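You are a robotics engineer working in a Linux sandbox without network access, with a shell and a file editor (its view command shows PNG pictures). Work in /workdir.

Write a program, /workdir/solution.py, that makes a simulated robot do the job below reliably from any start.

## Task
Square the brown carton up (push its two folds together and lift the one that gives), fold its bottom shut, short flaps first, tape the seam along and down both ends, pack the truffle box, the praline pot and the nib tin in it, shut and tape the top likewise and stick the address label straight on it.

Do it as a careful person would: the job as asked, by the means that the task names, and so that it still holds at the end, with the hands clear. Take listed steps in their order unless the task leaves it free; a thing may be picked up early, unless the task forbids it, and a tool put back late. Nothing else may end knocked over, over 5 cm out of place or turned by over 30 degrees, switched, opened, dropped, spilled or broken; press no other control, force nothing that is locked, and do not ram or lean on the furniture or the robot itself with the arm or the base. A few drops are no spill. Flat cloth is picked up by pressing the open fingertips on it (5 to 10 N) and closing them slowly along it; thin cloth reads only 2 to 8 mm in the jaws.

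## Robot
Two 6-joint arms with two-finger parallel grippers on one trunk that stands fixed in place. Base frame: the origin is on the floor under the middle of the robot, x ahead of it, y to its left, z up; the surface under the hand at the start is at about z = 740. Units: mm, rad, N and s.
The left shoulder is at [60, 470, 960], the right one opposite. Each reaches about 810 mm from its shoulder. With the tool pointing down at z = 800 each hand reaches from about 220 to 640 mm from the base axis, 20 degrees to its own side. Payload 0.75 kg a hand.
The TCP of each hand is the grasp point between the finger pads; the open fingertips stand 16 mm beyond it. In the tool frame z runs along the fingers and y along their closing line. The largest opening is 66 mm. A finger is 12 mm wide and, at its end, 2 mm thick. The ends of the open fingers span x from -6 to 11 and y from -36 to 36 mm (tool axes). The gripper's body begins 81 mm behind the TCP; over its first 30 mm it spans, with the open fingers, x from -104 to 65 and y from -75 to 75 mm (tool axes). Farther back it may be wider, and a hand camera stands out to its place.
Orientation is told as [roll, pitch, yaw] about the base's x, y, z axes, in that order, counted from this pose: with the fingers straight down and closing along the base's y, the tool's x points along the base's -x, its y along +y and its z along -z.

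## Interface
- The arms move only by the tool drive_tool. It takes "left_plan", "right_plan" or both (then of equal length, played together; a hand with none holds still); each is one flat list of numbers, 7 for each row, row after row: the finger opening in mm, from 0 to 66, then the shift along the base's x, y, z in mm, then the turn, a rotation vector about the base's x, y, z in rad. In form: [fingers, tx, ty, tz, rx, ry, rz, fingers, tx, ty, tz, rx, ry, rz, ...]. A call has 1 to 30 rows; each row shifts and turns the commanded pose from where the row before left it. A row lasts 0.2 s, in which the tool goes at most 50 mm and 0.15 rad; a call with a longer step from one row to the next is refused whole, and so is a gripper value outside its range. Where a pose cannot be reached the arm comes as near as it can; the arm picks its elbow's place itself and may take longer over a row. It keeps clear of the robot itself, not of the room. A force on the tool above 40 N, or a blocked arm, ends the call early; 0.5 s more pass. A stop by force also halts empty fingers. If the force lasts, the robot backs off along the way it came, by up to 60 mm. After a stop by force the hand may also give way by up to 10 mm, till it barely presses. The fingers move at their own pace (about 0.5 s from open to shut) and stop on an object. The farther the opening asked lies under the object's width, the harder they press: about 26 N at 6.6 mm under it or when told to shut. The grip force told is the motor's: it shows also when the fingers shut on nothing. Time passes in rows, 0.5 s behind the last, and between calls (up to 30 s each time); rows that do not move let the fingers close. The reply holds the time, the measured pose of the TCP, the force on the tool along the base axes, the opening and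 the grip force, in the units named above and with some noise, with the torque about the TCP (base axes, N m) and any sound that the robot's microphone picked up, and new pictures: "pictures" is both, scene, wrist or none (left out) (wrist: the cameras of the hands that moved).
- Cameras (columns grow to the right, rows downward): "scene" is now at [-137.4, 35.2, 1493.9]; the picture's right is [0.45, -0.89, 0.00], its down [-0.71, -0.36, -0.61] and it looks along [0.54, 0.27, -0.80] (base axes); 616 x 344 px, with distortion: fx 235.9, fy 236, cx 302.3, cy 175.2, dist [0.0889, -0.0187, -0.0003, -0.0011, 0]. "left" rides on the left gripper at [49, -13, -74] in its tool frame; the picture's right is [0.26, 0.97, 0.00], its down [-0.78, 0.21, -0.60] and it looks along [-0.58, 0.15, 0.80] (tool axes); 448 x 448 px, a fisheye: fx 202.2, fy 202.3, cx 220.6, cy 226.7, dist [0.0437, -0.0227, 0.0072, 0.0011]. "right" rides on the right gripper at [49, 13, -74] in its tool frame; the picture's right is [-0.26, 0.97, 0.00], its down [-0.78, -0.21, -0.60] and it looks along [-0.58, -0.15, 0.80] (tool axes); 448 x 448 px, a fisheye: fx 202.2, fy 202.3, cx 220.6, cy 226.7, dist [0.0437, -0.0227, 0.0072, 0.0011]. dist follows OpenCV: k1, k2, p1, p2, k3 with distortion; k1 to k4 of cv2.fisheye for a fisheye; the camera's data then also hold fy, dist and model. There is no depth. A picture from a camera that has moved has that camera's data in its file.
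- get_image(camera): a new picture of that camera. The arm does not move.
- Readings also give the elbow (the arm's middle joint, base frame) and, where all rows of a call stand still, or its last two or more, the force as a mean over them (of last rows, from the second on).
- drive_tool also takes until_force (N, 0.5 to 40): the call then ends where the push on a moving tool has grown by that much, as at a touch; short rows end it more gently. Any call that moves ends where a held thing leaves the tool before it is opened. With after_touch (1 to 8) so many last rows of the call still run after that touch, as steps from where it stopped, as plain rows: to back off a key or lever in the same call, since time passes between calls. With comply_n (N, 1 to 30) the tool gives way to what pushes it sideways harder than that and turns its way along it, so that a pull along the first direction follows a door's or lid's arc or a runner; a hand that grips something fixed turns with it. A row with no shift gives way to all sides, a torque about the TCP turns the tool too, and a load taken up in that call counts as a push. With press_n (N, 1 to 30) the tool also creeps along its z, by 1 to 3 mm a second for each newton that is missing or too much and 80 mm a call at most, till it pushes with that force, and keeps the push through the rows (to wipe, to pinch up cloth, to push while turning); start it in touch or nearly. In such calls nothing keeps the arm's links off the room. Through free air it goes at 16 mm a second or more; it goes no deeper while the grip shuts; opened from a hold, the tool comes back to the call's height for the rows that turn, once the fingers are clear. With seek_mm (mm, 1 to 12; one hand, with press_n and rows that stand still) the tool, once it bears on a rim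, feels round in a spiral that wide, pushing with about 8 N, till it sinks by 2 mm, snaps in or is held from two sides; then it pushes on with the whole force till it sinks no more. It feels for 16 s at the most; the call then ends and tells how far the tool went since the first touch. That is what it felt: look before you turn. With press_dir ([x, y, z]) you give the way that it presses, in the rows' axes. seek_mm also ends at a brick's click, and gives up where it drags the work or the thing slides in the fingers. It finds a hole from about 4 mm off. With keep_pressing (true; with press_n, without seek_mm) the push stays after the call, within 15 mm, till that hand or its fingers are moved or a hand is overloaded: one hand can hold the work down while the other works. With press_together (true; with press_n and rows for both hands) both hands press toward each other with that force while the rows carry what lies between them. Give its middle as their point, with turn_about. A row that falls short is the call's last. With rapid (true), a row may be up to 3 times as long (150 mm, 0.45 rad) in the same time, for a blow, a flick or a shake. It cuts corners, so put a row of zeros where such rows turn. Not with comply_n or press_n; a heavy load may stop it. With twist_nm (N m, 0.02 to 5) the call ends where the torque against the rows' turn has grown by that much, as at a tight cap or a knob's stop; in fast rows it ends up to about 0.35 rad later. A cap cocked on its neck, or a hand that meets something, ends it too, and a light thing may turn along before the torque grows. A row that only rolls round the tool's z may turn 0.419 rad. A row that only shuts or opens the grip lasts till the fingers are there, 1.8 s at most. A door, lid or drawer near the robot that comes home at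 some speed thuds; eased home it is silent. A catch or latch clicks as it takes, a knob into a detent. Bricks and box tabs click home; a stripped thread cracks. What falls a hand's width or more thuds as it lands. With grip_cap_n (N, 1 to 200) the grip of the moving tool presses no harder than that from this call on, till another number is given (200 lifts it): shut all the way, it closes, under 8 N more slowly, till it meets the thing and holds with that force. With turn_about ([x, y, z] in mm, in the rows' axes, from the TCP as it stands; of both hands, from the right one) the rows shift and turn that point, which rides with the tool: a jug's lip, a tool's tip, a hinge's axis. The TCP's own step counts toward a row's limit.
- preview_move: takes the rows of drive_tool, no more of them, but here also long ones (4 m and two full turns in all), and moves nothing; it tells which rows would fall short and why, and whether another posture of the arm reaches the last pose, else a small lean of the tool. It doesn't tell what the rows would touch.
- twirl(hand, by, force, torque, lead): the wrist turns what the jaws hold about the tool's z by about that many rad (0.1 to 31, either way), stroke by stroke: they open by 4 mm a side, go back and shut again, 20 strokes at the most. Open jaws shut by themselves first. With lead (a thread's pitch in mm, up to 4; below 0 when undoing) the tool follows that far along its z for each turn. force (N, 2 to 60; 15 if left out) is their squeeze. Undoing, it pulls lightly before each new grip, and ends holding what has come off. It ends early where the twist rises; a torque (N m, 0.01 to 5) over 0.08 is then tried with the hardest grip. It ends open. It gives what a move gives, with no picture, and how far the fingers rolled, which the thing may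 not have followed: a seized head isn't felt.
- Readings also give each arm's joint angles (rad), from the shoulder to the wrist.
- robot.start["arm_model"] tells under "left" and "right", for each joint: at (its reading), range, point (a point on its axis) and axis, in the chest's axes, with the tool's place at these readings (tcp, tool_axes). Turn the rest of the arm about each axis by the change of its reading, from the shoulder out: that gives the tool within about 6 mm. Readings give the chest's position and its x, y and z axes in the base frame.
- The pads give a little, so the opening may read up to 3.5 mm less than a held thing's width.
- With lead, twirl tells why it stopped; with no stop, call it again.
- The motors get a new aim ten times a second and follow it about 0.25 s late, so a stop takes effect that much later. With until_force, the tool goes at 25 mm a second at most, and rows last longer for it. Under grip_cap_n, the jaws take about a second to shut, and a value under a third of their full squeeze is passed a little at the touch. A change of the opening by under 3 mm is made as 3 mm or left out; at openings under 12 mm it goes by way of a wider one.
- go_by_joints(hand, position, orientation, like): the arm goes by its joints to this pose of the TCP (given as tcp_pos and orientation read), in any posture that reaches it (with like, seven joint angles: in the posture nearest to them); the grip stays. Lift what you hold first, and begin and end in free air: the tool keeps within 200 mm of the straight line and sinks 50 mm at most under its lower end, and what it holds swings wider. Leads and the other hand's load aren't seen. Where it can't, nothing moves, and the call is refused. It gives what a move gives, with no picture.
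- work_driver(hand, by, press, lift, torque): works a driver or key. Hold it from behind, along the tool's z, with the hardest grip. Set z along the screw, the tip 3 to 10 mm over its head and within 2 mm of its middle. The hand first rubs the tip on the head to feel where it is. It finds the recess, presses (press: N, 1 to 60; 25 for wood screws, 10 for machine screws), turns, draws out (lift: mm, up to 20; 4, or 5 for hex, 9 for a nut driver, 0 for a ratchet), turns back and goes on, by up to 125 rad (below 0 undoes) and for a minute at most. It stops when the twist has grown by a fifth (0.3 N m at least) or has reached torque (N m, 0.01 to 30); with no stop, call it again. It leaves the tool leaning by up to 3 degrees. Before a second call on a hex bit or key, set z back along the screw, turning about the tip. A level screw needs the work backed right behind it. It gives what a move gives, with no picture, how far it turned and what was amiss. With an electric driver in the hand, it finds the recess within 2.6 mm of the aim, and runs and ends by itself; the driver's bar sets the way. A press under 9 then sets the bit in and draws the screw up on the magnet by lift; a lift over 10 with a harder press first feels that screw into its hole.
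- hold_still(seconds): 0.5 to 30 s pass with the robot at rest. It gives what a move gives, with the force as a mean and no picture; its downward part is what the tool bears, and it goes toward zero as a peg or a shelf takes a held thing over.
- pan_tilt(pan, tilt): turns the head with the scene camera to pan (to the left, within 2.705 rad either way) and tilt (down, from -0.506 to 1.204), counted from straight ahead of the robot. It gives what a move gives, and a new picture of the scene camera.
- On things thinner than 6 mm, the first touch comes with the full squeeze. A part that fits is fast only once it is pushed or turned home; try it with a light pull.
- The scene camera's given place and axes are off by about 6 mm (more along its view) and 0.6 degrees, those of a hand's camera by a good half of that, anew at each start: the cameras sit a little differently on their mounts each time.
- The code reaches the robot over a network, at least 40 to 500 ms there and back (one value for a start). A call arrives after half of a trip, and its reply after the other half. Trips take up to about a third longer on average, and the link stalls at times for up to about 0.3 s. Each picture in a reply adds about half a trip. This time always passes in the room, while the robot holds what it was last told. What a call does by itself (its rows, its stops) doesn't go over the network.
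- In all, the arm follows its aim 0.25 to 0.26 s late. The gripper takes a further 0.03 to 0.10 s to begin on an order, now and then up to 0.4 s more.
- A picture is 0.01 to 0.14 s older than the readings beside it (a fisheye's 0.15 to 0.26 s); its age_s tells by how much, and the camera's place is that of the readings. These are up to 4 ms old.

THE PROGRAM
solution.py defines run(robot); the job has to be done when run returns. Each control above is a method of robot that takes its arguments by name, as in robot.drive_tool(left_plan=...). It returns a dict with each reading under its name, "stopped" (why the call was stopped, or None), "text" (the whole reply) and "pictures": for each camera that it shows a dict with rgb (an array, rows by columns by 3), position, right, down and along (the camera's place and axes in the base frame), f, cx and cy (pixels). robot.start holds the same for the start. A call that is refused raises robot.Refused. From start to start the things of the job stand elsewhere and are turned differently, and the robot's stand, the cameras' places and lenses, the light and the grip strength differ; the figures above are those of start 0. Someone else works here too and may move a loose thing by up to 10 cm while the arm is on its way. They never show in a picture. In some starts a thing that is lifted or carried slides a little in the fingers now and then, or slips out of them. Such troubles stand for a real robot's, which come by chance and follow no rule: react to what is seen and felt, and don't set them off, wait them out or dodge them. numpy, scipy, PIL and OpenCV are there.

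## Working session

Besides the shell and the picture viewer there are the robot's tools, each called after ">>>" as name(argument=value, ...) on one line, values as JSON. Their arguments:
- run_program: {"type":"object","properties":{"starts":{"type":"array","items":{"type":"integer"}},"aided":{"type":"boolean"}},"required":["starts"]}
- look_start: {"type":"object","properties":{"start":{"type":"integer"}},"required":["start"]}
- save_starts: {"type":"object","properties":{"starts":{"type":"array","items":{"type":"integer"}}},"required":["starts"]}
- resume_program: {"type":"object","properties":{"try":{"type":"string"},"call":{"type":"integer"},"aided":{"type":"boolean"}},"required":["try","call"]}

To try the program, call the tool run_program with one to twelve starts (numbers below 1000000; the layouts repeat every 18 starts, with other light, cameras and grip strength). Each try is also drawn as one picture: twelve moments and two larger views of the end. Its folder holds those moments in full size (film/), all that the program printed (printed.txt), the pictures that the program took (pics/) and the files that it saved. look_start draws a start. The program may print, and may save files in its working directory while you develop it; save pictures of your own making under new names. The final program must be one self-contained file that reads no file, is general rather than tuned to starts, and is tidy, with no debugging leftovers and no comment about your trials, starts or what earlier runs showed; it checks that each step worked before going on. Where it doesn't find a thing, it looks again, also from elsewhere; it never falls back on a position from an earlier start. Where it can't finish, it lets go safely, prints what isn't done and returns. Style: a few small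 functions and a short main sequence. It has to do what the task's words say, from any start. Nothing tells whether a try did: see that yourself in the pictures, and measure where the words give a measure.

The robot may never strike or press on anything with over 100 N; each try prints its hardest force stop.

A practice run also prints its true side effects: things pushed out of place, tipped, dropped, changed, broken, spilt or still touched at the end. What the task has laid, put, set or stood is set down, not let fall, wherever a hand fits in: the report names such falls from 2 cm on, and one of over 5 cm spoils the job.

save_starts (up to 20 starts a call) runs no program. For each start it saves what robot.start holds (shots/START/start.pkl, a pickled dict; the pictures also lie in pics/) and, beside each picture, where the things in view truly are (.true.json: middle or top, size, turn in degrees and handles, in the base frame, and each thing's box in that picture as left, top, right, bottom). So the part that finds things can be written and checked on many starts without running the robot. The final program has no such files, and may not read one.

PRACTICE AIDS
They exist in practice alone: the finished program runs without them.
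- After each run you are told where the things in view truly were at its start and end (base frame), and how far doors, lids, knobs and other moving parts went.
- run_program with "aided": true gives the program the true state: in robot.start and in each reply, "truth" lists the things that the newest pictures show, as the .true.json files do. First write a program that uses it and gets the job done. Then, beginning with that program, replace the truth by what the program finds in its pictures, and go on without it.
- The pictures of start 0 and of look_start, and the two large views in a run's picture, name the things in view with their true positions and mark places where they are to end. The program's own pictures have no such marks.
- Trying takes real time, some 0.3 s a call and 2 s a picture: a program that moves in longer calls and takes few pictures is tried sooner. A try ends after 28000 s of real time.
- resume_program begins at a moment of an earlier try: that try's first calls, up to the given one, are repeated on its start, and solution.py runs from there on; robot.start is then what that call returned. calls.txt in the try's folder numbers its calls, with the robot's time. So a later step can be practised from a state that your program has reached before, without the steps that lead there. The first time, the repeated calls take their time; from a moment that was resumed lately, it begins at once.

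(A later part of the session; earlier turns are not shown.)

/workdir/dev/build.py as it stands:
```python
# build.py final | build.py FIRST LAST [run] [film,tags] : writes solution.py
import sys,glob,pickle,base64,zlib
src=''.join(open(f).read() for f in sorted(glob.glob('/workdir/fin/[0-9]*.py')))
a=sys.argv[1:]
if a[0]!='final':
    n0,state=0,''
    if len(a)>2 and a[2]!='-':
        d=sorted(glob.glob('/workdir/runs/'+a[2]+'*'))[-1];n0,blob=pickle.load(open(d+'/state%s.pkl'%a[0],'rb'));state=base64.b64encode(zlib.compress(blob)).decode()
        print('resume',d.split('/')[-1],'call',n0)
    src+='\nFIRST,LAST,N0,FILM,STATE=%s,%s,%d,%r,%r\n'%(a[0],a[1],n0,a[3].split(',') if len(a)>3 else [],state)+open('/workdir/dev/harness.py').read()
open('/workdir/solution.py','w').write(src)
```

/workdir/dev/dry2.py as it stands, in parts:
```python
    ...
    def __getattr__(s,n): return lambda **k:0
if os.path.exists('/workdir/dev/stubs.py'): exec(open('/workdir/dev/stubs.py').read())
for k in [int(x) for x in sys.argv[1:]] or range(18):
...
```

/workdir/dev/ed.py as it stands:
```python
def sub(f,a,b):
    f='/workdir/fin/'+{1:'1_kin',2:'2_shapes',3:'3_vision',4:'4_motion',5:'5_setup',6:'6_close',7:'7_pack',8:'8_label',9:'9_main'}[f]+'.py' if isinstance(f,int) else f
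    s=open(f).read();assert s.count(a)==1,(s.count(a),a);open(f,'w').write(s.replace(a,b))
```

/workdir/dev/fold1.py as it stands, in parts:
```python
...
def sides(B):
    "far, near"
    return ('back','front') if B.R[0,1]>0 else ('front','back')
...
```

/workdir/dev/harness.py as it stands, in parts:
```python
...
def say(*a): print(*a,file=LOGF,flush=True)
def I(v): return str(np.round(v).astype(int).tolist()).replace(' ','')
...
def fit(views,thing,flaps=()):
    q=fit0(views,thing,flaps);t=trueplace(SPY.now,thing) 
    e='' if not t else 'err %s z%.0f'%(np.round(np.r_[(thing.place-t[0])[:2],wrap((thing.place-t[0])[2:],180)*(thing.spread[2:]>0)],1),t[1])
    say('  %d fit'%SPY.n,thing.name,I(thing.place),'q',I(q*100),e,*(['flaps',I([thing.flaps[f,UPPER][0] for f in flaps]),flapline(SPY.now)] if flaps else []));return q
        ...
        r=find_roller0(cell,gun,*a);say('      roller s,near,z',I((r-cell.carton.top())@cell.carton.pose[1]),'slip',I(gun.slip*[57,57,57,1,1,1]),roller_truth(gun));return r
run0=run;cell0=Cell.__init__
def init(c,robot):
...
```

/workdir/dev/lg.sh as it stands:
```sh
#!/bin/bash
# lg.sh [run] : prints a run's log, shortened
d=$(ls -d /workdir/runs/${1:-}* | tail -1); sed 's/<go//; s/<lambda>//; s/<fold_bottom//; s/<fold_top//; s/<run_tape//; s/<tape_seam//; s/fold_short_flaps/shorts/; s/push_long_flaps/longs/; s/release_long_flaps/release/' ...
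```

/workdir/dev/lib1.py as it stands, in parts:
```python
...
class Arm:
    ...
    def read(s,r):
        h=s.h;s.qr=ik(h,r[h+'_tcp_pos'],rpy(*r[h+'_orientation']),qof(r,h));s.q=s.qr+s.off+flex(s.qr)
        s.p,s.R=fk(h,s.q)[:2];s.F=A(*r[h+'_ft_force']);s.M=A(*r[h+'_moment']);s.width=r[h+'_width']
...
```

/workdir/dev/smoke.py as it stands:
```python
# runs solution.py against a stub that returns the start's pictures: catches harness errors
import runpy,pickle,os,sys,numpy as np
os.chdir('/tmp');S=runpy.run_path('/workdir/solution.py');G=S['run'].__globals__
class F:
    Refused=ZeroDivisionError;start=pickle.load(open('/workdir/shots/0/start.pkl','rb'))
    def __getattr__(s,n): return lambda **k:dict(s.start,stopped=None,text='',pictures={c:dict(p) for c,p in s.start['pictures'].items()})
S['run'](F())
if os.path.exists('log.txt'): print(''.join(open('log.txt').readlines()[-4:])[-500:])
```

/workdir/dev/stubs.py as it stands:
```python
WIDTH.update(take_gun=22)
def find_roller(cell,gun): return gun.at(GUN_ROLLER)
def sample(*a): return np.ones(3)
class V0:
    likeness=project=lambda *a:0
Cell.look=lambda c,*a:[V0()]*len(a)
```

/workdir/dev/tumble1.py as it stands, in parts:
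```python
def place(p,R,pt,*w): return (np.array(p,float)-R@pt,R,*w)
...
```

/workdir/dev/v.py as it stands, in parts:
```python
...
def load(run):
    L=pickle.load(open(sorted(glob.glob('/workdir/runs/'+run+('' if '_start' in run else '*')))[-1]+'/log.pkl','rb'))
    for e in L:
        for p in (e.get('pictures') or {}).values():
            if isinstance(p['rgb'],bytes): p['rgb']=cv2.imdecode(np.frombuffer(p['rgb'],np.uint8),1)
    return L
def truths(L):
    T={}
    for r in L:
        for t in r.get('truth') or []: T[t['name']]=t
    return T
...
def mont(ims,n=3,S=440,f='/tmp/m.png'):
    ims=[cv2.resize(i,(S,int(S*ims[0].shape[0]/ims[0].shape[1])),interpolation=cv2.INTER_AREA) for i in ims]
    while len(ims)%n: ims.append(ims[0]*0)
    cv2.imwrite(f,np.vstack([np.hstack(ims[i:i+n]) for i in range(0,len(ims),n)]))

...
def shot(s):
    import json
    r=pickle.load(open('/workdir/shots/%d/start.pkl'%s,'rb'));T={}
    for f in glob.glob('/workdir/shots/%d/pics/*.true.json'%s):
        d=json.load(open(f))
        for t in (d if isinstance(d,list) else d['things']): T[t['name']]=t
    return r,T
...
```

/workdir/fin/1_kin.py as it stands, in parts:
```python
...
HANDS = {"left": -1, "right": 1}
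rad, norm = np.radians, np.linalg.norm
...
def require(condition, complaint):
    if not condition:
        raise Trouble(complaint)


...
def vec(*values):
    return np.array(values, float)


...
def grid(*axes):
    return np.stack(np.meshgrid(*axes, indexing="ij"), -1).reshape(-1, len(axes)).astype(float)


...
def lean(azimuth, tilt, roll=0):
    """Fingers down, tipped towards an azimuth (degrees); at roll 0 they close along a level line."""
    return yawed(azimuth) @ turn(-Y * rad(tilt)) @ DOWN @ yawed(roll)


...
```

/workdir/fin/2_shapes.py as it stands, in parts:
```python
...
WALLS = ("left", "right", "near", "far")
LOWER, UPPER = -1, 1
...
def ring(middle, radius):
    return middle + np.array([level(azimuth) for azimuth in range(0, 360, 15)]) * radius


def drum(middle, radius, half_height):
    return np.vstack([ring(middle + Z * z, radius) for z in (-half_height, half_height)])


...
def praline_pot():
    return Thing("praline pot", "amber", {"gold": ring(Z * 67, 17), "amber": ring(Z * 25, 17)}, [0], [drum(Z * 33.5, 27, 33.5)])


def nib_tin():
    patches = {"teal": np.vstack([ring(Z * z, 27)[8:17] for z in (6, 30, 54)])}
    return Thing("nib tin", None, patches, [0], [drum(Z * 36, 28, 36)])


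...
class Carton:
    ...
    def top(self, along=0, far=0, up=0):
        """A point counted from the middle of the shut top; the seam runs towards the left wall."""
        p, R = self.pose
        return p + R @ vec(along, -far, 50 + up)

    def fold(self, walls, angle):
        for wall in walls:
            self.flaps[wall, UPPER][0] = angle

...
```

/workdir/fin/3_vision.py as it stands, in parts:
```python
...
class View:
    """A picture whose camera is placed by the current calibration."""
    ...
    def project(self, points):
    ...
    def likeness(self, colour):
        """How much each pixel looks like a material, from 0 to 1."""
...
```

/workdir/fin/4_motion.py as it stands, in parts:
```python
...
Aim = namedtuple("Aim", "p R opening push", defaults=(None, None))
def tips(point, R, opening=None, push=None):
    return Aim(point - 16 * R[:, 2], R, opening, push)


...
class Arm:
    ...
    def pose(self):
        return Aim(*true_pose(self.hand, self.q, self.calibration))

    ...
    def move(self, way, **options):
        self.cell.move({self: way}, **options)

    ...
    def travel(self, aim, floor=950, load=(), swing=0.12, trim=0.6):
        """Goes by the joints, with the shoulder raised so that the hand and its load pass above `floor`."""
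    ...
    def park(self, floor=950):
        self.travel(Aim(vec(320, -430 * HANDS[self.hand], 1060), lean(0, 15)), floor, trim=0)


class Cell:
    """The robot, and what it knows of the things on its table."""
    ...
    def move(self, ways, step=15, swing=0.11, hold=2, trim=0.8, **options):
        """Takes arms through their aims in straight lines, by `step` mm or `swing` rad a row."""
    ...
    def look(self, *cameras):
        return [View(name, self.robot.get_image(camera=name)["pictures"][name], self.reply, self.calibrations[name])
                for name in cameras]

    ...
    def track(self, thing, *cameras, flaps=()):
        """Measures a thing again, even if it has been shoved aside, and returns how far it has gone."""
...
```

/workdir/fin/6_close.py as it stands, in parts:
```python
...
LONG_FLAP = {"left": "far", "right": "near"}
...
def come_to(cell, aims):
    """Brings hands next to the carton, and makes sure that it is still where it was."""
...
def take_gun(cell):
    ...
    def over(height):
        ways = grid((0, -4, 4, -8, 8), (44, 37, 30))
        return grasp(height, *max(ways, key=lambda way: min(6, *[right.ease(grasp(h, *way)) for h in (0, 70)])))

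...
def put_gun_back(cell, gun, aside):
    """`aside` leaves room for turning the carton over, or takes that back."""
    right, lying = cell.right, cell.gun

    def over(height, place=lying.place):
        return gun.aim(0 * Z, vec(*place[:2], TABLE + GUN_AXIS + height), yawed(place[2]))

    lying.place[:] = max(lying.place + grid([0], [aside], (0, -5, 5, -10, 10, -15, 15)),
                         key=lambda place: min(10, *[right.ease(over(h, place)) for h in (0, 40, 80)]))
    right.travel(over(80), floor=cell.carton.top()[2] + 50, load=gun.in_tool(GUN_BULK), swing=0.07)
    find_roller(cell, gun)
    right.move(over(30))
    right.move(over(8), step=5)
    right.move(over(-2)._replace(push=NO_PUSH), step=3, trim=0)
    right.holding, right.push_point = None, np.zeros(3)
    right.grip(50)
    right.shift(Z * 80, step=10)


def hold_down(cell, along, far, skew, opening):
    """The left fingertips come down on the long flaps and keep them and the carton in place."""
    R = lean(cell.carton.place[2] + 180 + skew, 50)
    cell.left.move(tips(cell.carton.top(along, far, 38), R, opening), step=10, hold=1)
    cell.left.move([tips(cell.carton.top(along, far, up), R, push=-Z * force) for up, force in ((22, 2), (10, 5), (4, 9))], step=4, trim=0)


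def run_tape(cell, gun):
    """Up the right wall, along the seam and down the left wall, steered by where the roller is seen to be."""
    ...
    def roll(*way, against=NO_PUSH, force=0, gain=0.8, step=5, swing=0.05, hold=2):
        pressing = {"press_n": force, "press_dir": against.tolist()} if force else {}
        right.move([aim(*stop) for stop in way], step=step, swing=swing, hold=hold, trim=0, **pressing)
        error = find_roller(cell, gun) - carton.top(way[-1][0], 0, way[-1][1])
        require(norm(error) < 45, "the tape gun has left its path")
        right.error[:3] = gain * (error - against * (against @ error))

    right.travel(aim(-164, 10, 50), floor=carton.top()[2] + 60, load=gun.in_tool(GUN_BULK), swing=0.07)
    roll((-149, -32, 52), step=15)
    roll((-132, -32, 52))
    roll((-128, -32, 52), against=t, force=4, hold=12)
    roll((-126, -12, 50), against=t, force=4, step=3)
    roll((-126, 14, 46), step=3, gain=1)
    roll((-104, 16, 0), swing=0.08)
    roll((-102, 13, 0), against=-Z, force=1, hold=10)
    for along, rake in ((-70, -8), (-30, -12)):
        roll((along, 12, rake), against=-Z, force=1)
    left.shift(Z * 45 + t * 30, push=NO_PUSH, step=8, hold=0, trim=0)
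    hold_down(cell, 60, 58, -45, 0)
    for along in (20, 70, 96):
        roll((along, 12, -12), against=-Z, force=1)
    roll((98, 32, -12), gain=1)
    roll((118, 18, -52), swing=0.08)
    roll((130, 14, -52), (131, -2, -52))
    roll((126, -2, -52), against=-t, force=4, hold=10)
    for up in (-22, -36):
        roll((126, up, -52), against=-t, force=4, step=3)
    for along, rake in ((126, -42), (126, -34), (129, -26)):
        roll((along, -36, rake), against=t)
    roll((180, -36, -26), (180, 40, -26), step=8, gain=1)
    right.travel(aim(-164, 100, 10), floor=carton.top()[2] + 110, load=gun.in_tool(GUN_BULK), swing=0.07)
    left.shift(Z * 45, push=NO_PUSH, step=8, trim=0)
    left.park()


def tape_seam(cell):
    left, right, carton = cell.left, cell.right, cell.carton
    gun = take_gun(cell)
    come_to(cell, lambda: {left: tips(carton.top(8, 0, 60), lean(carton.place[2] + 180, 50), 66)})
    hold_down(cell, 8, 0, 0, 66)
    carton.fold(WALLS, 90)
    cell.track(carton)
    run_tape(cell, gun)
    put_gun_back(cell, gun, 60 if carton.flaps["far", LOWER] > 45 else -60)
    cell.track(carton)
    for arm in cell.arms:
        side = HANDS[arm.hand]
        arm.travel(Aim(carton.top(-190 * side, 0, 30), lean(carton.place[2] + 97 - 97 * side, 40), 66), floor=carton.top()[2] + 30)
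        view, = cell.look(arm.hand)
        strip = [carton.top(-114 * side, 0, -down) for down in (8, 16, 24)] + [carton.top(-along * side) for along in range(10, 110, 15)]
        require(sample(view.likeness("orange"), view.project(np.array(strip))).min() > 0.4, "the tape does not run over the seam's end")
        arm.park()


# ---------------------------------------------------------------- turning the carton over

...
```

>>> resume_program(try="067_start0", call=167, aided=true)

```text
start 0: the program ran to its end; ended at 525 s after 80 calls; force stops 0; side effects: none; picture: runs/068_start0/film.png
truly, at the start (base frame, mm): truffle box middle [578.0, 88.0, 757.0], turned 3.0 degrees; brown carton inside top [438.0, -55.0, 818.0], turned -90.0 degrees; praline pot middle [405.0, 134.0, 773.0], turned 6.0 degrees; nib tin middle [380.0, 346.0, 776.0], turned 5.0 degrees; address label middle [615.0, 200.0, 815.0], turned -90.0 degrees; brown carton left bottom flap middle [398.0, -20.0, 748.0], turned to 0.0 degrees (shut 90.0, open 0.0); brown carton front bottom flap middle [394.0, -55.0, 742.0], turned to 0.0 degrees (shut 90.0, open 0.0); brown carton back bottom flap middle [394.0, -205.0, 751.0], turned to 0.0 degrees (shut 90.0, open 0.0); brown carton left wall middle [480.0, -20.0, 748.0], turned to 2.0 degrees (shut 90.0, open 0.0); brown carton back wall middle [480.0, -205.0, 751.0], turned to 178.0 degrees (shut 90.0, open 0.0); brown carton left top flap middle [562.0, -20.0, 748.0], turned to 0.0 degrees (shut 90.0, open 0.0); brown carton front top flap middle [566.0, -55.0, 742.0], turned to 0.0 degrees (shut 90.0, open 0.0)
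truly, at the end (base frame, mm): brown carton middle [344.0, -186.0, 864.0], turned -52.0 degrees; truffle box middle [578.0, 88.0, 757.0], turned 3.0 degrees; brown carton inside top [404.0, -139.0, 906.0], turned -52.0 degrees; praline pot middle [405.0, 134.0, 773.0], turned 6.0 degrees; nib tin middle [380.0, 346.0, 776.0], turned 5.0 degrees; address label middle [615.0, 200.0, 815.0], turned -90.0 degrees; red tape gun middle [505.0, -526.0, 769.0], turned 9.0 degrees; brown carton left wall middle [337.0, -53.0, 864.0], turned to 87.5 degrees (shut 90.0, open 0.0); brown carton left bottom flap middle [359.0, -84.0, 908.0], turned to 90.0 degrees (shut 90.0, open 0.0); brown carton left top flap middle [337.0, -53.0, 782.0], turned to 0.0 degrees (shut 90.0, open 0.0); brown carton front bottom flap middle [374.0, -163.0, 912.0], turned to 90.1 degrees (shut 90.0, open 0.0); brown carton back bottom flap middle [439.0, -120.0, 912.0], turned to 90.3 degrees (shut 90.0, open 0.0); brown carton back wall middle [469.0, -96.0, 864.0], turned to 92.5 degrees (shut 90.0, open 0.0); brown carton front top flap middle [344.0, -186.0, 778.0], turned to 0.6 degrees (shut 90.0, open 0.0); brown carton right wall middle [476.0, -229.0, 864.0], turned to 87.5 degrees (shut 90.0, open 0.0); brown carton right top flap middle [476.0, -229.0, 782.0], turned to -0.0 degrees (shut 90.0, open 0.0)
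truly, parts that move: brown carton left bottom flap turns from 90 (shut) to 0 (open) degrees: 0 at the start, 0 to 147.3 on the way, 90 at the end; brown carton front bottom flap turns from 90 (shut) to 0 (open) degrees: 0 at the start, 0 to 90.3 on the way, 90.1 at the end; brown carton back bottom flap turns from 90 (shut) to 0 (open) degrees: 0 at the start, 0 to 90.3 on the way, 90.3 at the end; brown carton left wall turns from 90 (shut) to 0 (open) degrees: 2 at the start, 2 to 88.8 on the way, 87.5 at the end; brown carton back wall turns from 90 (shut) to 0 (open) degrees: 178 at the start, 91.2 to 178 on the way, 92.5 at the end; brown carton left top flap turns from 90 (shut) to 0 (open) degrees: 0 at the start, 0 to 0 on the way, 0 at the end; brown carton front top flap turns from 90 (shut) to 0 (open) degrees: 0 at the start, -0.1 to 1.8 on the way, 0.6 at the end; brown carton right bottom flap turns from 90 (shut) to 0 (open) degrees: -0 at the start, -0 to 147.9 on the way, 90 at the end
abort
```

```bash
cd /workdir && dev/lg.sh | tail -n +9
```

```text
      roller s,near,z [-422,16,-104] slip [0,-1,2,0,0,-1] vs truth [2,1,-1]
177 travel<come_to L[394,-131,984] e[-1,-2,0] F[-6,11,-2] w66.0 
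  178 fit carton [407,-144,128,92] q [96] err [ 1.  -2.4 -0.   4.9] z864
179 hold_down L[395,-130,966] e[1,-1,4] F[2,-2,3] w66.0 | bbf=52 fbf=52 lbf=89 lw=87 rbf=89 [406,-142,128,87,864]
180 hold_down L[394,-126,930] e[0,2,1] F[0,1,16] w66.0 | bbf=90 fbf=90 lbf=90 lw=87 [406,-142,128,87,864]
  181 fit carton [407,-144,128,92] q [102] err [ 1.7 -2.  -0.5  5.1] z864
182 travel R[627,-402,1072] e[4,-1,16] F[-7,3,-3] w21.8 
183 travel R[614,-394,1030] e[3,4,14] F[-12,3,-6] w21.8 
184 roll R[604,-389,971] e[1,0,4] F[1,-2,-2] w21.8 
      roller s,near,z [-145,-3,-20] slip [-1,0,0,0,0,-1] vs truth [-3,4,1]
186 roll R[595,-379,959] e[2,-3,-9] F[13,-3,-7] w21.8 
      roller s,near,z [-130,-1,-31] slip [-1,0,0,0,0,-1] vs truth [-4,2,-1]
   >> heard: rip
188 roll R[586,-378,960] e[-4,-5,-8] F[14,-6,-6] w21.8 
      roller s,near,z [-126,1,-32] slip [-1,0,0,0,0,-1] vs truth [-3,3,1]
   >> heard: rip
190 roll R[582,-374,987] e[-6,-5,-6] F[13,-7,-7] w21.8 
      roller s,near,z [-126,1,-17] slip [-1,0,1,0,0,-1] vs truth [-3,3,1]
   >> heard: rip
192 roll R[573,-349,1027] e[-10,14,-4] F[4,-1,-8] w21.8 
      roller s,near,z [-105,-1,16] slip [0,-1,2,0,0,-1] vs truth [-5,2,-1]
   >> heard: rip
194 roll R[504,-266,1102] e[-2,-3,-2] F[8,3,0] w21.8 
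195 roll R[496,-257,1107] e[0,-7,-6] F[8,2,-2] w21.8 
      roller s,near,z [-103,5,12] slip [0,0,0,0,0,-2] vs truth [-5,3,0]
197 roll R[499,-255,1107] e[4,-6,-3] F[7,1,1] w21.8 
      roller s,near,z [-103,-1,12] slip [0,-1,0,0,0,-2] vs truth [-4,2,1]
   >> heard: rip
199 roll R[464,-211,1111] e[4,-8,-1] F[7,4,2] w21.8 
      roller s,near,z [-76,0,12] slip [0,0,0,1,0,-2] vs truth [-4,2,1]
   >> heard: rip
201 roll R[433,-168,1111] e[6,-7,-1] F[-3,-4,5] w21.8 
      roller s,near,z [-41,-1,12] slip [0,-1,0,0,0,-1] vs truth [-5,2,1]
203 run_tape L[376,-102,970] e[0,2,-4] F[5,-10,-1] w66.0 
204 hold_down L[419,-47,959] e[1,2,-4] F[-7,6,0] w0.0 | bbf=90 fbf=90 lbf=90 lw=87 rbf=90 [406,-141,128,87,864]
205 hold_down L[422,-44,930] e[4,5,1] F[0,1,19] w0.0 | bbf=90 fbf=90 lbf=90 lw=87 rbf=90 [406,-141,128,87,864]
   >> heard: rip, rip
206 roll R[398,-121,1111] e[1,0,-1] F[-2,-5,4] w21.8 
      roller s,near,z [16,-1,13] slip [0,-2,0,1,0,-1] vs truth [-4,3,1]
   >> heard: rip, rip
208 roll R[366,-79,1111] e[1,2,-1] F[-1,-5,6] w21.8 
      roller s,near,z [69,-1,13] slip [0,-2,0,1,0,-1] vs truth [-3,1,1]
   >> heard: rip
210 roll R[350,-59,1111] e[0,2,-1] F[-2,-6,4] w21.8 
      roller s,near,z [96,-1,13] slip [0,-2,1,1,0,-1] vs truth [-4,2,2]
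212 roll R[341,-55,1116] e[-7,4,-16] F[-3,-8,-8] w21.8 
      roller s,near,z [106,10,17] slip [0,-2,0,1,0,-1] vs truth [-5,0,2]
214 roll R[274,49,1075] e[7,2,2] F[-1,-13,-7] w21.8 
215 roll R[271,52,1074] e[7,2,3] F[0,-11,-5] w21.8 
      roller s,near,z [113,-1,25] slip [0,-2,1,1,0,-1] vs truth [-4,-1,3]
217 roll R[260,66,1047] e[4,6,-4] F[0,11,-2] w21.8 
      roller s,near,z [129,-2,-1] slip [0,-2,1,1,0,-1] vs truth [-5,0,4]
   >> heard: rip
219 roll R[266,46,1045] e[7,-10,-6] F[-2,18,-3] w22.6 
      roller s,near,z [123,2,-16] slip [0,-2,-3,-1,0,0] vs truth [-6,1,3]
   >> heard: rip
221 roll R[269,43,1035] e[10,-14,4] F[-3,18,-4] w23.1 
      roller s,near,z [123,0,-30] slip [0,-3,-5,-1,0,-1] vs truth [-5,0,3]
   >> heard: rip
223 roll R[270,41,1020] e[10,-15,3] F[-2,18,-4] w23.4 
      roller s,near,z [122,2,-45] slip [1,-3,-5,-1,0,-1] vs truth [-7,1,4]
   >> heard: snap
225 roll R[288,21,1052] e[13,-15,15] F[-2,18,-5] w23.4 
      roller s,near,z [127,3,-32] slip [1,-3,-5,-1,0,-1] vs truth [-6,1,2]
227 roll R[302,6,1063] e[13,-12,15] F[-1,16,-2] w23.4 
      roller s,near,z [130,1,-29] slip [1,-3,-5,-1,0,-1] vs truth [-5,1,2]
229 roll R[320,-11,1068] e[18,-12,11] F[0,14,-2] w23.4 
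      roller s,near,z [133,-1,-30] slip [1,-3,-5,-1,0,-1] vs truth [-6,2,1]
231 roll R[307,13,1138] e[36,-28,5] F[-2,-11,-9] w22.4 
      roller s,near,z [143,-8,42] slip [-1,0,-3,-2,0,-1] vs truth [-8,0,2]
233 travel R[523,-293,1231] e[6,-2,1] F[11,2,4] w21.8 
234 travel R[553,-318,1190] e[2,4,1] F[-7,-1,-9] w21.8 
235 run_tape L[418,-48,969] e[0,1,-4] F[0,-1,-5] w0.0 
236 travel<park L[320,432,1067] e[0,2,7] F[5,-1,2] w0.0 
237 travel<put_gun_back R[546,-499,1029] e[5,-4,6] F[8,-4,-6] w21.8 
238 travel<put_gun_back R[468,-558,840] e[3,-5,-4] F[0,0,-1] w21.8 
      roller s,near,z [-470,49,-65] slip [0,0,1,-3,0,-2] vs truth [0,3,-2]
240 put_gun_back R[465,-556,792] e[1,-3,-2] F[2,-1,0] w21.8 
241 put_gun_back R[464,-553,770] e[0,0,-1] F[-3,0,1] w21.8 
242 put_gun_back R[463,-555,763] e[-1,-1,2] F[-10,2,27] w21.8 
243 put_gun_back R[463,-556,763] e[-1,-2,2] F[-11,1,32] w49.9 
244 put_gun_back R[463,-554,840] e[-1,0,-1] F[4,-2,-3] w49.9 
  245 fit carton [408,-144,128,92] q [94] err [ 1.6 -2.6 -0.3  4.7] z864
246 travel L[290,7,944] e[-1,1,0] F[-2,4,1] w66.0 
         ~~~~^^^^^^
  File "solution.py", line 1049, in tape_seam
    require(sample(view.likeness("orange"), view.project(np.array(strip))).min() > 0.4, "the tape does not run over the seam's end")
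    ~~~~~~~^^^^^^^^^^^^^^^^^^^^^^^^^^^^^^^^^^^^^^^^^^^^^^^^^^^^^^^^^^^^^^^^^^^^^^^^^^^^^^^^^^^^^^^^^^^^^^^^^^^^^^^^^^^^^^^^^^^^^^^^^
  File "solution.py", line 23, in require
    raise Trouble(complaint)
<run_path>.Trouble: the tape does not run over the seam's end

ABORT oes not run over the seam's end")
    ~~~~~~~^^^^^^^^^^^^^^^^^^^^^^^^^^^^^^^^^^^^^^^^^^^^^^^^^^^^^^^^^^^^^^^^^^^^^^^^^^^^^^^^^^^^^^^^^^^^^^^^^^^^^^^^^^^^^^^^^^^^^^^^^
  File "solution.py", line 23, in require
    raise Trouble(complaint)
<run_path>.Trouble: the tape does not run over the seam's end

== end call 247 cpu 3
```

```bash
cd /workdir && cat >> dev/v.py <<'E'
def cellat(e):
    class F: start=e['of']
    c=Cell(F());d=pickle.loads(e['state']);T={t.name:t for t in(c.carton,*c.others)};c.calibrations=d['cal']
    for n,v in zip(d['names'],d['things']): T[n].__dict__.update(v)
    for a,v in zip(c.arms,d['arms']): a.__dict__.update(v)
    n,p=next(iter(e['pictures'].items()));return c,View(n,p,e['of'],c.calibrations[n])
def shots(run,*ns):
    return [cellat(e) for e in load(run) if e.get('call')=='get_image' and (not ns or e['n'] in ns)]
def dots(v,P,k=2,im=None,col=(255,0,0)):
    if im is None: im=cv2.resize(v.picture['rgb'][:,:,::-1],None,fx=k,fy=k,interpolation=cv2.INTER_CUBIC)
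    for u in v.project(np.array(P)): cv2.circle(im,tuple(np.int32((u+.5)*k)),2,col,-1)
    return im
E
cat > /tmp/a.py <<'E'
exec(open('/workdir/dev/v.py').read())
(c0,s),(c,v)=shots('068',245,247);C=c.carton;side=-1
strip = [C.top(-114 * side, 0, -down) for down in (8, 16, 24)] + [C.top(-along * side) for along in range(10, 110, 15)]
print(sample(v.likeness('orange'),v.project(np.array(strip))));print(sample(v.rgb,v.project(np.array(strip))))
im=dots(s,strip,4)[300:1000,950:1650]
mont([dots(v,strip),im],2,600)
E
python3 /tmp/a.py
```

```text
[1.   1.   1.   0.39 0.43 0.5  0.62 0.7  0.86 1.  ]
[[0.73 0.47 0.21]
 [0.74 0.49 0.23]
 [0.73 0.47 0.21]
 [1.42 1.05 0.72]
 [1.4  1.04 0.71]
 [1.38 1.02 0.69]
 [1.35 0.99 0.66]
 [1.34 0.97 0.64]
 [1.31 0.96 0.61]
 [1.31 0.94 0.58]]
```

View /tmp/m.png

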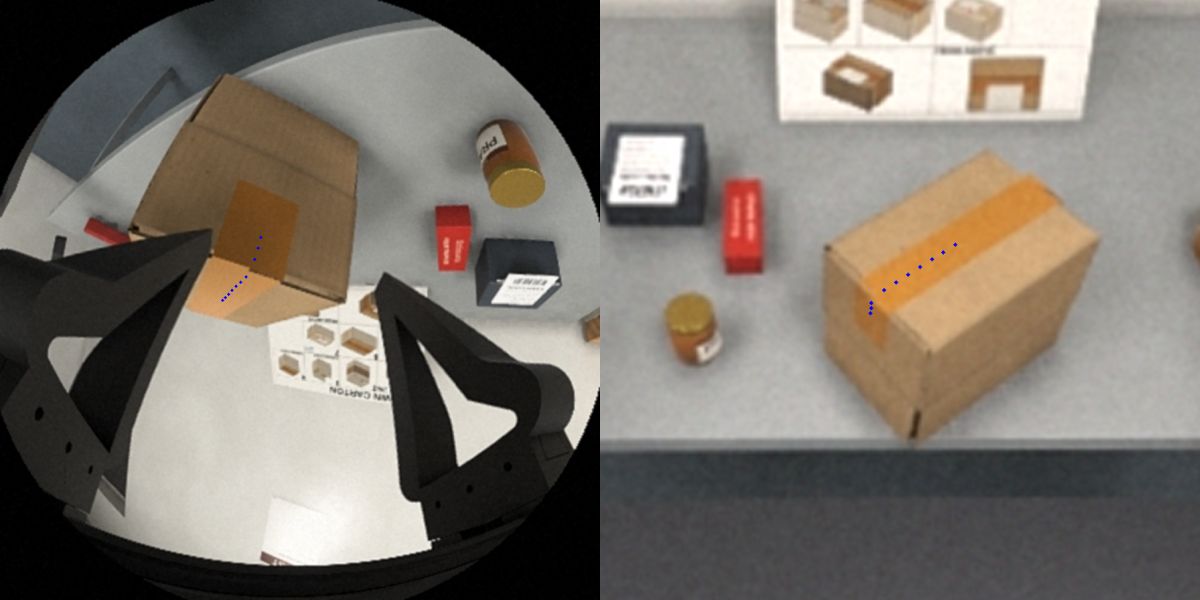

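```bash
cd /workdir && python3 - <<'E'
exec(open('/workdir/dev/ed.py').read())
s=open('fin/6_close.py').read()
a=s.index('def tape_seam');b=s.index('# ---------------------------------------------------------------- turning')
s=s[:a]+'''def is_taped(view, carton, spots):
    """Whether the (along, up) spots on the seam's line are warmer in colour than the card on both sides."""
    rgb = sample(view.rgb, view.project(np.array([[carton.top(along, far, up) for far in (0, -42, 42)] for along, up in spots])))
    warmth = np.log(rgb[..., 0] / rgb[..., 2])
    return (warmth[:, 0] - warmth[:, 1:].min(1) > 0.2).all()


def check_tape(cell):
    carton = cell.carton
    cell.track(carton, flaps=LONG_FLAP.values())
    require(min(carton.flaps[wall, UPPER] for wall in WALLS) > 78, "the long flaps have come open")
    carton.fold(WALLS, 90)
    require(is_taped(*cell.look("scene"), carton, grid(range(-95, 96, 10), [0])), "the tape does not cover the seam")
    for arm in cell.arms:
        side = HANDS[arm.hand]
        arm.travel(Aim(carton.top(-190 * side, 0, 30), lean(carton.place[2] + 97 - 97 * side, 40), 66), floor=carton.top()[2] + 30)
        taped = is_taped(*cell.look(arm.hand), carton, grid([-114 * side], (-10, -20, -30)))
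        arm.park()
        require(taped, f"the tape does not run down the {arm.hand} end")


def tape_seam(cell):
    left, carton = cell.left, cell.carton
    gun = take_gun(cell)
    come_to(cell, lambda: {left: tips(carton.top(8, 0, 60), lean(carton.place[2] + 180, 50), 66)})
    hold_down(cell, 8, 0, 0, 66)
    carton.fold(WALLS, 90)
    cell.track(carton)
    run_tape(cell, gun)
    put_gun_back(cell, gun, 60 if carton.flaps["far", LOWER] > 45 else -60)
    check_tape(cell)


'''+s[b:]
open('fin/6_close.py','w').write(s)
sub(6,"right.move(over(-2)._replace","right.move(over(1)._replace")
sub(6,"roll((180, -36, -26), (180, 40, -26), step=8, gain=1)","roll((190, -36, -26), (190, 40, -26), step=8, gain=1)")
sub('dev/stubs.py',"def sample(*a): return np.ones(3)","def is_taped(*a): return True")
sub('dev/harness.py',"run0=run;","""if 'is_taped' in globals():
    def is_taped(view,carton,spots,f=is_taped):
        m=np.array(spots);m=grid(m[:1,0],range(-5,-70,-5)) if m[0,1] else grid(range(-105,106,15),[0])
        rgb=sample(view.rgb,view.project(np.array([[carton.top(a,far,up) for far in(0,-42,42)] for a,up in m])));w=np.log(rgb[...,0]/rgb[...,2])
        say('    tape',view.name,I(100*(w[:,0]-w[:,1:].min(1))));return f(view,carton,spots)
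run0=run;""")
E
python3 dev/build.py 5 6 067_start0 carry && python3 dev/smoke.py | tail -2
```

```text
resume 067_start0 call 167
== end call 174 cpu 1
```

>>> resume_program(try="067_start0", call=167, aided=true)

```text
start 0: the program ran to its end; ended at 603 s after 106 calls; force stops 0; side effects: none; picture: runs/069_start0/film.png
truly, at the start (base frame, mm): truffle box middle [578.0, 88.0, 757.0], turned 3.0 degrees; brown carton inside top [438.0, -55.0, 818.0], turned -90.0 degrees; praline pot middle [405.0, 134.0, 773.0], turned 6.0 degrees; nib tin middle [380.0, 346.0, 776.0], turned 5.0 degrees; address label middle [615.0, 200.0, 815.0], turned -90.0 degrees; brown carton left bottom flap middle [398.0, -20.0, 748.0], turned to 0.0 degrees (shut 90.0, open 0.0); brown carton front bottom flap middle [394.0, -55.0, 742.0], turned to 0.0 degrees (shut 90.0, open 0.0); brown carton back bottom flap middle [394.0, -205.0, 751.0], turned to 0.0 degrees (shut 90.0, open 0.0); brown carton left wall middle [480.0, -20.0, 748.0], turned to 2.0 degrees (shut 90.0, open 0.0); brown carton back wall middle [480.0, -205.0, 751.0], turned to 178.0 degrees (shut 90.0, open 0.0); brown carton left top flap middle [562.0, -20.0, 748.0], turned to 0.0 degrees (shut 90.0, open 0.0); brown carton front top flap middle [566.0, -55.0, 742.0], turned to 0.0 degrees (shut 90.0, open 0.0)
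truly, at the end (base frame, mm): brown carton middle [455.0, -115.0, 790.0], turned -56.0 degrees; truffle box middle [578.0, 88.0, 757.0], turned 3.0 degrees; praline pot middle [405.0, 134.0, 773.0], turned 6.0 degrees; nib tin middle [380.0, 346.0, 776.0], turned 5.0 degrees; address label middle [615.0, 200.0, 815.0], turned -90.0 degrees; brown carton back top flap middle [330.0, -205.0, 876.0], turned to 0.5 degrees (shut 90.0, open 0.0); brown carton right top flap middle [455.0, -253.0, 872.0], turned to -0.0 degrees (shut 90.0, open 0.0); brown carton right wall middle [454.0, -253.0, 790.0], turned to 88.0 degrees (shut 90.0, open 0.0); brown carton back wall middle [330.0, -205.0, 790.0], turned to 92.0 degrees (shut 90.0, open 0.0); red tape gun middle [505.0, -525.0, 769.0], turned 10.0 degrees; brown carton front top flap middle [454.0, -115.0, 876.0], turned to 0.7 degrees (shut 90.0, open 0.0); brown carton right bottom flap middle [432.0, -222.0, 746.0], turned to 89.9 degrees (shut 90.0, open 0.0); brown carton left top flap middle [330.0, -67.0, 872.0], turned to -0.0 degrees (shut 90.0, open 0.0); brown carton front bottom flap middle [423.0, -136.0, 742.0], turned to 90.1 degrees (shut 90.0, open 0.0)
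truly, parts that move: brown carton left bottom flap turns from 90 (shut) to 0 (open) degrees: 0 at the start, 0 to 90 on the way, 89.9 at the end; brown carton front bottom flap turns from 90 (shut) to 0 (open) degrees: 0 at the start, 0 to 90.2 on the way, 90.1 at the end; brown carton back bottom flap turns from 90 (shut) to 0 (open) degrees: 0 at the start, 0 to 90.3 on the way, 90.2 at the end; brown carton left wall turns from 90 (shut) to 0 (open) degrees: 2 at the start, 2 to 88 on the way, 88 at the end; brown carton back wall turns from 90 (shut) to 0 (open) degrees: 178 at the start, 92 to 178 on the way, 92 at the end; brown carton left top flap turns from 90 (shut) to 0 (open) degrees: 0 at the start, 0 to 0 on the way, -0 at the end; brown carton front top flap turns from 90 (shut) to 0 (open) degrees: 0 at the start, 0 to 0.9 on the way, 0.7 at the end; brown carton right bottom flap turns from 90 (shut) to 0 (open) degrees: 89.2 at the start, 89.2 to 90 on the way, 89.9 at the end
```

```bash
cd /workdir && dev/lg.sh | sed -n '/put_gun_back R/,$p'
```

```text
237 travel<put_gun_back R[548,-498,1029] e[5,-5,7] F[7,-3,-7] w21.8 
238 travel<put_gun_back R[470,-558,841] e[4,-5,-3] F[1,-1,-1] w21.8 
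      roller s,near,z [-471,48,-63] slip [0,-1,1,-2,0,-1] vs truth [1,1,-1]
240 put_gun_back R[466,-556,792] e[1,-2,-1] F[1,-1,0] w21.8 
241 put_gun_back R[465,-554,771] e[0,0,-1] F[-3,2,0] w21.8 
242 put_gun_back R[464,-553,762] e[-1,0,-2] F[-4,0,6] w21.8 
243 put_gun_back R[463,-553,761] e[-2,1,-3] F[-2,2,3] w49.9 
244 put_gun_back R[464,-554,845] e[-1,0,0] F[4,-2,-5] w49.9 
  245 fit carton [407,-144,128,92] q [97] err [ 1.6 -2.2 -0.4  4. ] z864 flaps [86,80] bbf=90 fbf=90
    tape scene [76,66,70,68,68,70,72,71,71,68,72,73,75,74,75]
247 travel<check_tape L[290,7,942] e[-1,1,-2] F[-3,5,0] w66.0 
    tape left [114,106,77,64,64,65,62,69,70,71,69,31,2]
249 travel<park L[319,429,1067] e[-1,-1,7] F[5,-1,1] w66.0 
250 travel<check_tape R[540,-301,970] e[-3,1,0] F[-8,0,0] w65.8 
251 travel<check_tape R[522,-292,943] e[-2,1,-1] F[-9,0,0] w65.8 
    tape right [52,44,48,48,49,51,51,22,-1,0,-2,-3,-3]
253 travel<park R[318,-431,1068] e[-2,-1,8] F[4,1,2] w65.8 
== step 6 turning it over call 253 cpu 3
254 travel<come_to L[354,34,1088] e[0,1,-1] F[-2,3,2] w0.0 
255 travel<come_to L[305,-14,852] e[0,0,-5] F[0,4,3] w0.0 
256 travel<come_to R[511,-273,866] e[1,1,1] F[-2,0,2] w49.9 
  257 fit carton [408,-144,128,92] q [94] err [ 1.8 -2.7 -0.2  3.8] z864
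258 carry<turn_over L[314,-28,829] e[0,-1,-1] F[-3,5,5] w0.0 R[501,-264,838] e[0,-1,0] F[2,-1,6] w49.9 | bbf=90 fbf=90 lbf=90 lw=88 rbf=90 [406,-141,1
259 carry<turn_over L[323,-39,831] e[-1,-1,1] F[-3,5,4] w0.0 R[493,-256,837] e[1,-4,-1] F[12,-1,-4] w49.9 | bbf=90 fbf=90 lbf=90 lw=88 rbf=90 [406,-14
260 carry<turn_over L[326,-41,830] e[-1,1,0] F[-3,8,4] w0.0 R[489,-248,836] e[0,-1,-2] F[12,0,-5] w49.9 | bbf=90 fbf=90 lbf=90 lw=88 rbf=90 [406,-141,
261 carry<turn_over L[325,-44,830] e[-2,-1,0] F[-8,12,4] w0.0 R[489,-247,837] e[0,0,-2] F[14,-6,-4] w49.9 | bbf=90 fbf=90 lbf=90 lw=88 rbf=90 [405,-14
262 carry<turn_over L[323,-45,830] e[-4,-3,0] F[-13,16,5] w0.0 R[489,-246,838] e[1,1,-1] F[13,-10,-3] w50.2 | bbf=90 fbf=90 lbf=90 lw=88 rbf=90 [405,-
263 carry<turn_over L[310,-45,881] e[-10,-4,-6] F[-8,8,-9] w0.0 R[457,-258,891] e[-1,2,-2] F[18,-14,-5] w50.2 | bbf=90 fbf=90 lbf=90 lw=88 rbf=90 [382
264 carry<turn_over L[323,-37,908] e[2,4,-1] F[-10,17,-3] w0.0 R[455,-259,890] e[-3,1,-7] F[17,-16,-8] w50.2 | bbf=90 fbf=90 lbf=90 lw=88 rbf=90 [390,
265 carry<turn_over L[320,-55,829] e[4,4,-1] F[-11,20,7] w0.0 R[461,-272,822] e[-2,2,2] F[-1,-15,10] w50.2 | bbf=90 fbf=90 lw=88 rbf=90 [393,-157,123,
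266 carry<turn_over L[319,-55,827] e[3,4,-3] F[-8,16,3] w0.0 R[462,-272,820] e[-1,2,0] F[-2,-8,8] w50.2 | bbf=90 fbf=90 lbf=90 lw=88 rbf=90 [393,-158,
267 carry<turn_over L[317,-57,828] e[1,2,-2] F[-1,6,1] w0.0 R[464,-273,818] e[1,1,-2] F[-1,-1,3] w49.9 | bbf=90 fbf=90 lw=88 rbf=90 [392,-159,124,88,7
268 carry<turn_over L[308,-43,841] e[2,0,1] F[3,-7,-7] w0.0 R[471,-287,827] e[-3,4,-4] F[2,0,-5] w49.9 | bbf=90 fbf=90 lw=88 rbf=90 [392,-160,124,88,7
269 carry<turn_over L[294,-23,986] e[3,-1,6] F[2,-6,-4] w0.0 R[485,-307,973] e[-3,4,-2] F[2,0,-3] w49.9 | fbf=90 lw=88 rbf=90 [392,-160,124,88,790]
270 travel<park L[337,441,1062] e[0,3,10] F[1,0,-5] w0.0 
271 travel<park L[320,432,1069] e[0,2,9] F[1,-1,-3] w0.0 
272 travel<park R[319,-427,1068] e[-1,3,8] F[4,0,2] w49.9 
  273 fit carton [392,-163,124,87] q [96] err [-0.3 -3.   0.  -1. ] z790
== end call 273 cpu 3
```

```bash
cd /workdir && python3 - <<'E'
exec(open('/workdir/dev/ed.py').read())
sub(6,'''    roll((-149, -32, 52), step=15)
    roll((-132, -32, 52))
    roll((-128, -32, 52), against''','''    roll((-149, -32, 52), step=15)
    roll((-132, -38, 52))
    roll((-128, -38, 52), against''')
sub(6,"for up in (-22, -36):","for up in (-20, -32):")
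sub(6,"roll((along, -36, rake), against=t)","roll((along, -34, rake), against=t)")
sub(6,"(190, -36, -26)","(190, -34, -26)")
sub(6,"for wall in WALLS) > 78","for wall in WALLS) > 68")
E
cat > /tmp/a.py <<'E'
exec(open('/workdir/dev/v.py').read())
S=[(c,v) for c,v in shots('066_start0') if v.name=='left'];cal=shots('066_start0')[-1][0].calibrations
ims=[]
for name,p in (('pot',vec(405,131,773)),('tin',vec(380,343,776))):
    o=[]
    for c,v in S+[x for x in shots('069') if x[1].name=='left']:
        v.calibration=cal['left'];u=v.project(p[None])[0];d=norm(v.pose[0]-p)
        if norm(u-224)<190: o.append((d,u,v))
    for d,u,v in sorted(o,key=lambda x:x[0])[:3]:
        ims.append(cv2.resize(cv2.getRectSubPix(v.picture['rgb'][:,:,::-1].copy(),(120,120),tuple(u)),(360,360),interpolation=cv2.INTER_CUBIC))
mont(ims,3,360)
r,T=shot(0);print({n:T[n] for n in('praline pot','nib tin','truffle box')})
E
python3 /tmp/a.py
```

```text
{'praline pot': {'name': 'praline pot', 'centre': [405.0, 134.0, 773.0], 'size': [54.0, 54.0, 67.0], 'yaw': 6.0, 'tilt': 0, 'foot_top_z': [740.0, 807.0], 'box': [175, 151, 206, 186]}, 'nib tin': {'name': 'nib tin', 'centre': [380.0, 346.0, 776.0], 'size': [56.0, 56.0, 72.0], 'yaw': 5.0, 'tilt': 0, 'foot_top_z': [740.0, 812.0], 'box': [275, 170, 308, 208]}, 'truffle box': {'name': 'truffle box', 'centre': [578.0, 88.0, 757.0], 'size': [130.0, 45.0, 34.0], 'yaw': 3.0, 'tilt': 0, 'foot_top_z': [740.0, 774.0], 'box': [150, 196, 174, 248]}}
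```

View /tmp/m.png

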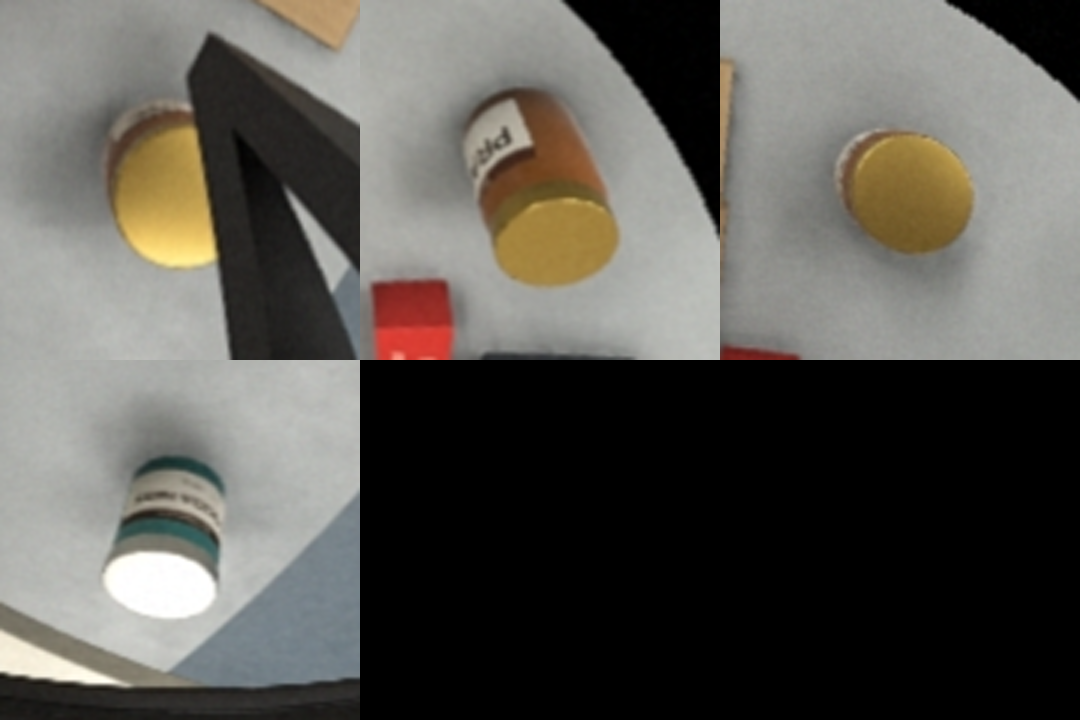

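```bash
cd /workdir && cat > /tmp/a.py <<'E'
exec(open('/workdir/dev/v.py').read())
D=[]
for run in('066_start0','066_start13','066_start6','065_start14'):
    L=load(run);T=truths(L[:8]);S=[cellat(e) for e in L if e.get('call')=='get_image'];c,_=S[-1];cal=c.calibrations
    for _,v in S: v.calibration=cal[v.name]
    for n in('praline pot','nib tin'):
        p=vec(*T[n]['centre'])
        D+=[(n,v,p) for _,v in S if (v.name=='left' and norm(v.project(p[None])[0]-224)<170 and norm(v.pose[0]-p)<450)]+[(n,v,p) for _,v in S if v.name=='scene'][-2:]
def test(n,th,label):
    R={'scene':[],'left':[]}
    for m,v,p in D:
        if m!=n: continue
        for d in((5,4),(-6,3),(0,-7)):
            th.place[:2]=p[:2]+d;q=fit([v],th)[0];R[v.name].append([*(th.place[:2]-p[:2]),q])
    print(label,*['%s n%d med %s p90|e| %.1f q10 %.2f'%(k,len(r),np.median(r,0).round(2),np.percentile(norm(np.array(r)[:,:2],axis=1),90),np.percentile(np.array(r)[:,2],10)) for k,r in R.items()])
for col in('amber',None):
    for rl,rb in((23,27),(24,27),(22,26)):
        th=praline_pot();th.colour=col;th.parts=[np.vstack([ring(Z*z,r) for z,r in((0,rb-3),(6,rb),(48,rb),(67,rl))])];test('praline pot',th,'%s %d %d'%(col,rl,rb))
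th=praline_pot();th.colour='gold';th.parts=[drum(Z*62.5,23,4.5)];test('praline pot',th,'lid')
test('nib tin',nib_tin(),'tin')
E
python3 /tmp/a.py
```

```text
Traceback (most recent call last):
  File "/tmp/a.py", line 4, in <module>
    L=load(run);T=truths(L[:8]);S=[cellat(e) for e in L if e.get('call')=='get_image'];c,_=S[-1];cal=c.calibrations
                                                                                           ~^^^^
IndexError: list index out of range
```

```bash
cd /workdir && sed -i "s/,'065_start14'//; s/'066_start6')/'066_start6',)/" /tmp/a.py && python3 /tmp/a.py
```

```text
amber 23 27 scene n18 med [2.24 0.99 0.81] p90|e| 4.7 q10 0.61 left n9 med [-4.17  1.52  0.82] p90|e| 9.6 q10 0.69
amber 24 27 scene n18 med [1.18 0.45 0.74] p90|e| 5.1 q10 0.61 left n9 med [-4.17  1.55  0.85] p90|e| 9.6 q10 0.72
amber 22 26 scene n18 med [ 2.72 -0.12  0.93] p90|e| 3.9 q10 0.76 left n9 med [-2.73  0.68  0.79] p90|e| 8.9 q10 0.69
None 23 27 scene n18 med [ 2.25 -0.42  0.81] p90|e| 4.3 q10 0.76 left n9 med [-2.59  0.91  0.83] p90|e| 9.6 q10 0.79
None 24 27 scene n18 med [ 1.81 -0.8   0.85] p90|e| 4.8 q10 0.79 left n9 med [-2.72  1.32  0.8 ] p90|e| 10.0 q10 0.76
None 22 26 scene n18 med [ 2.14 -0.16  0.91] p90|e| 4.2 q10 0.88 left n9 med [-1.51  0.37  0.88] p90|e| 8.9 q10 0.78
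lid scene n18 med [-2.04 -1.43  0.92] p90|e| 8.1 q10 0.89 left n9 med [ 2.67 -1.81  0.85] p90|e| 7.4 q10 0.79
tin scene n18 med [ 1.65 -0.46  0.74] p90|e| 6.5 q10 0.68 left n3 med [4.1  6.03 0.54] p90|e| 7.4 q10 0.52
```

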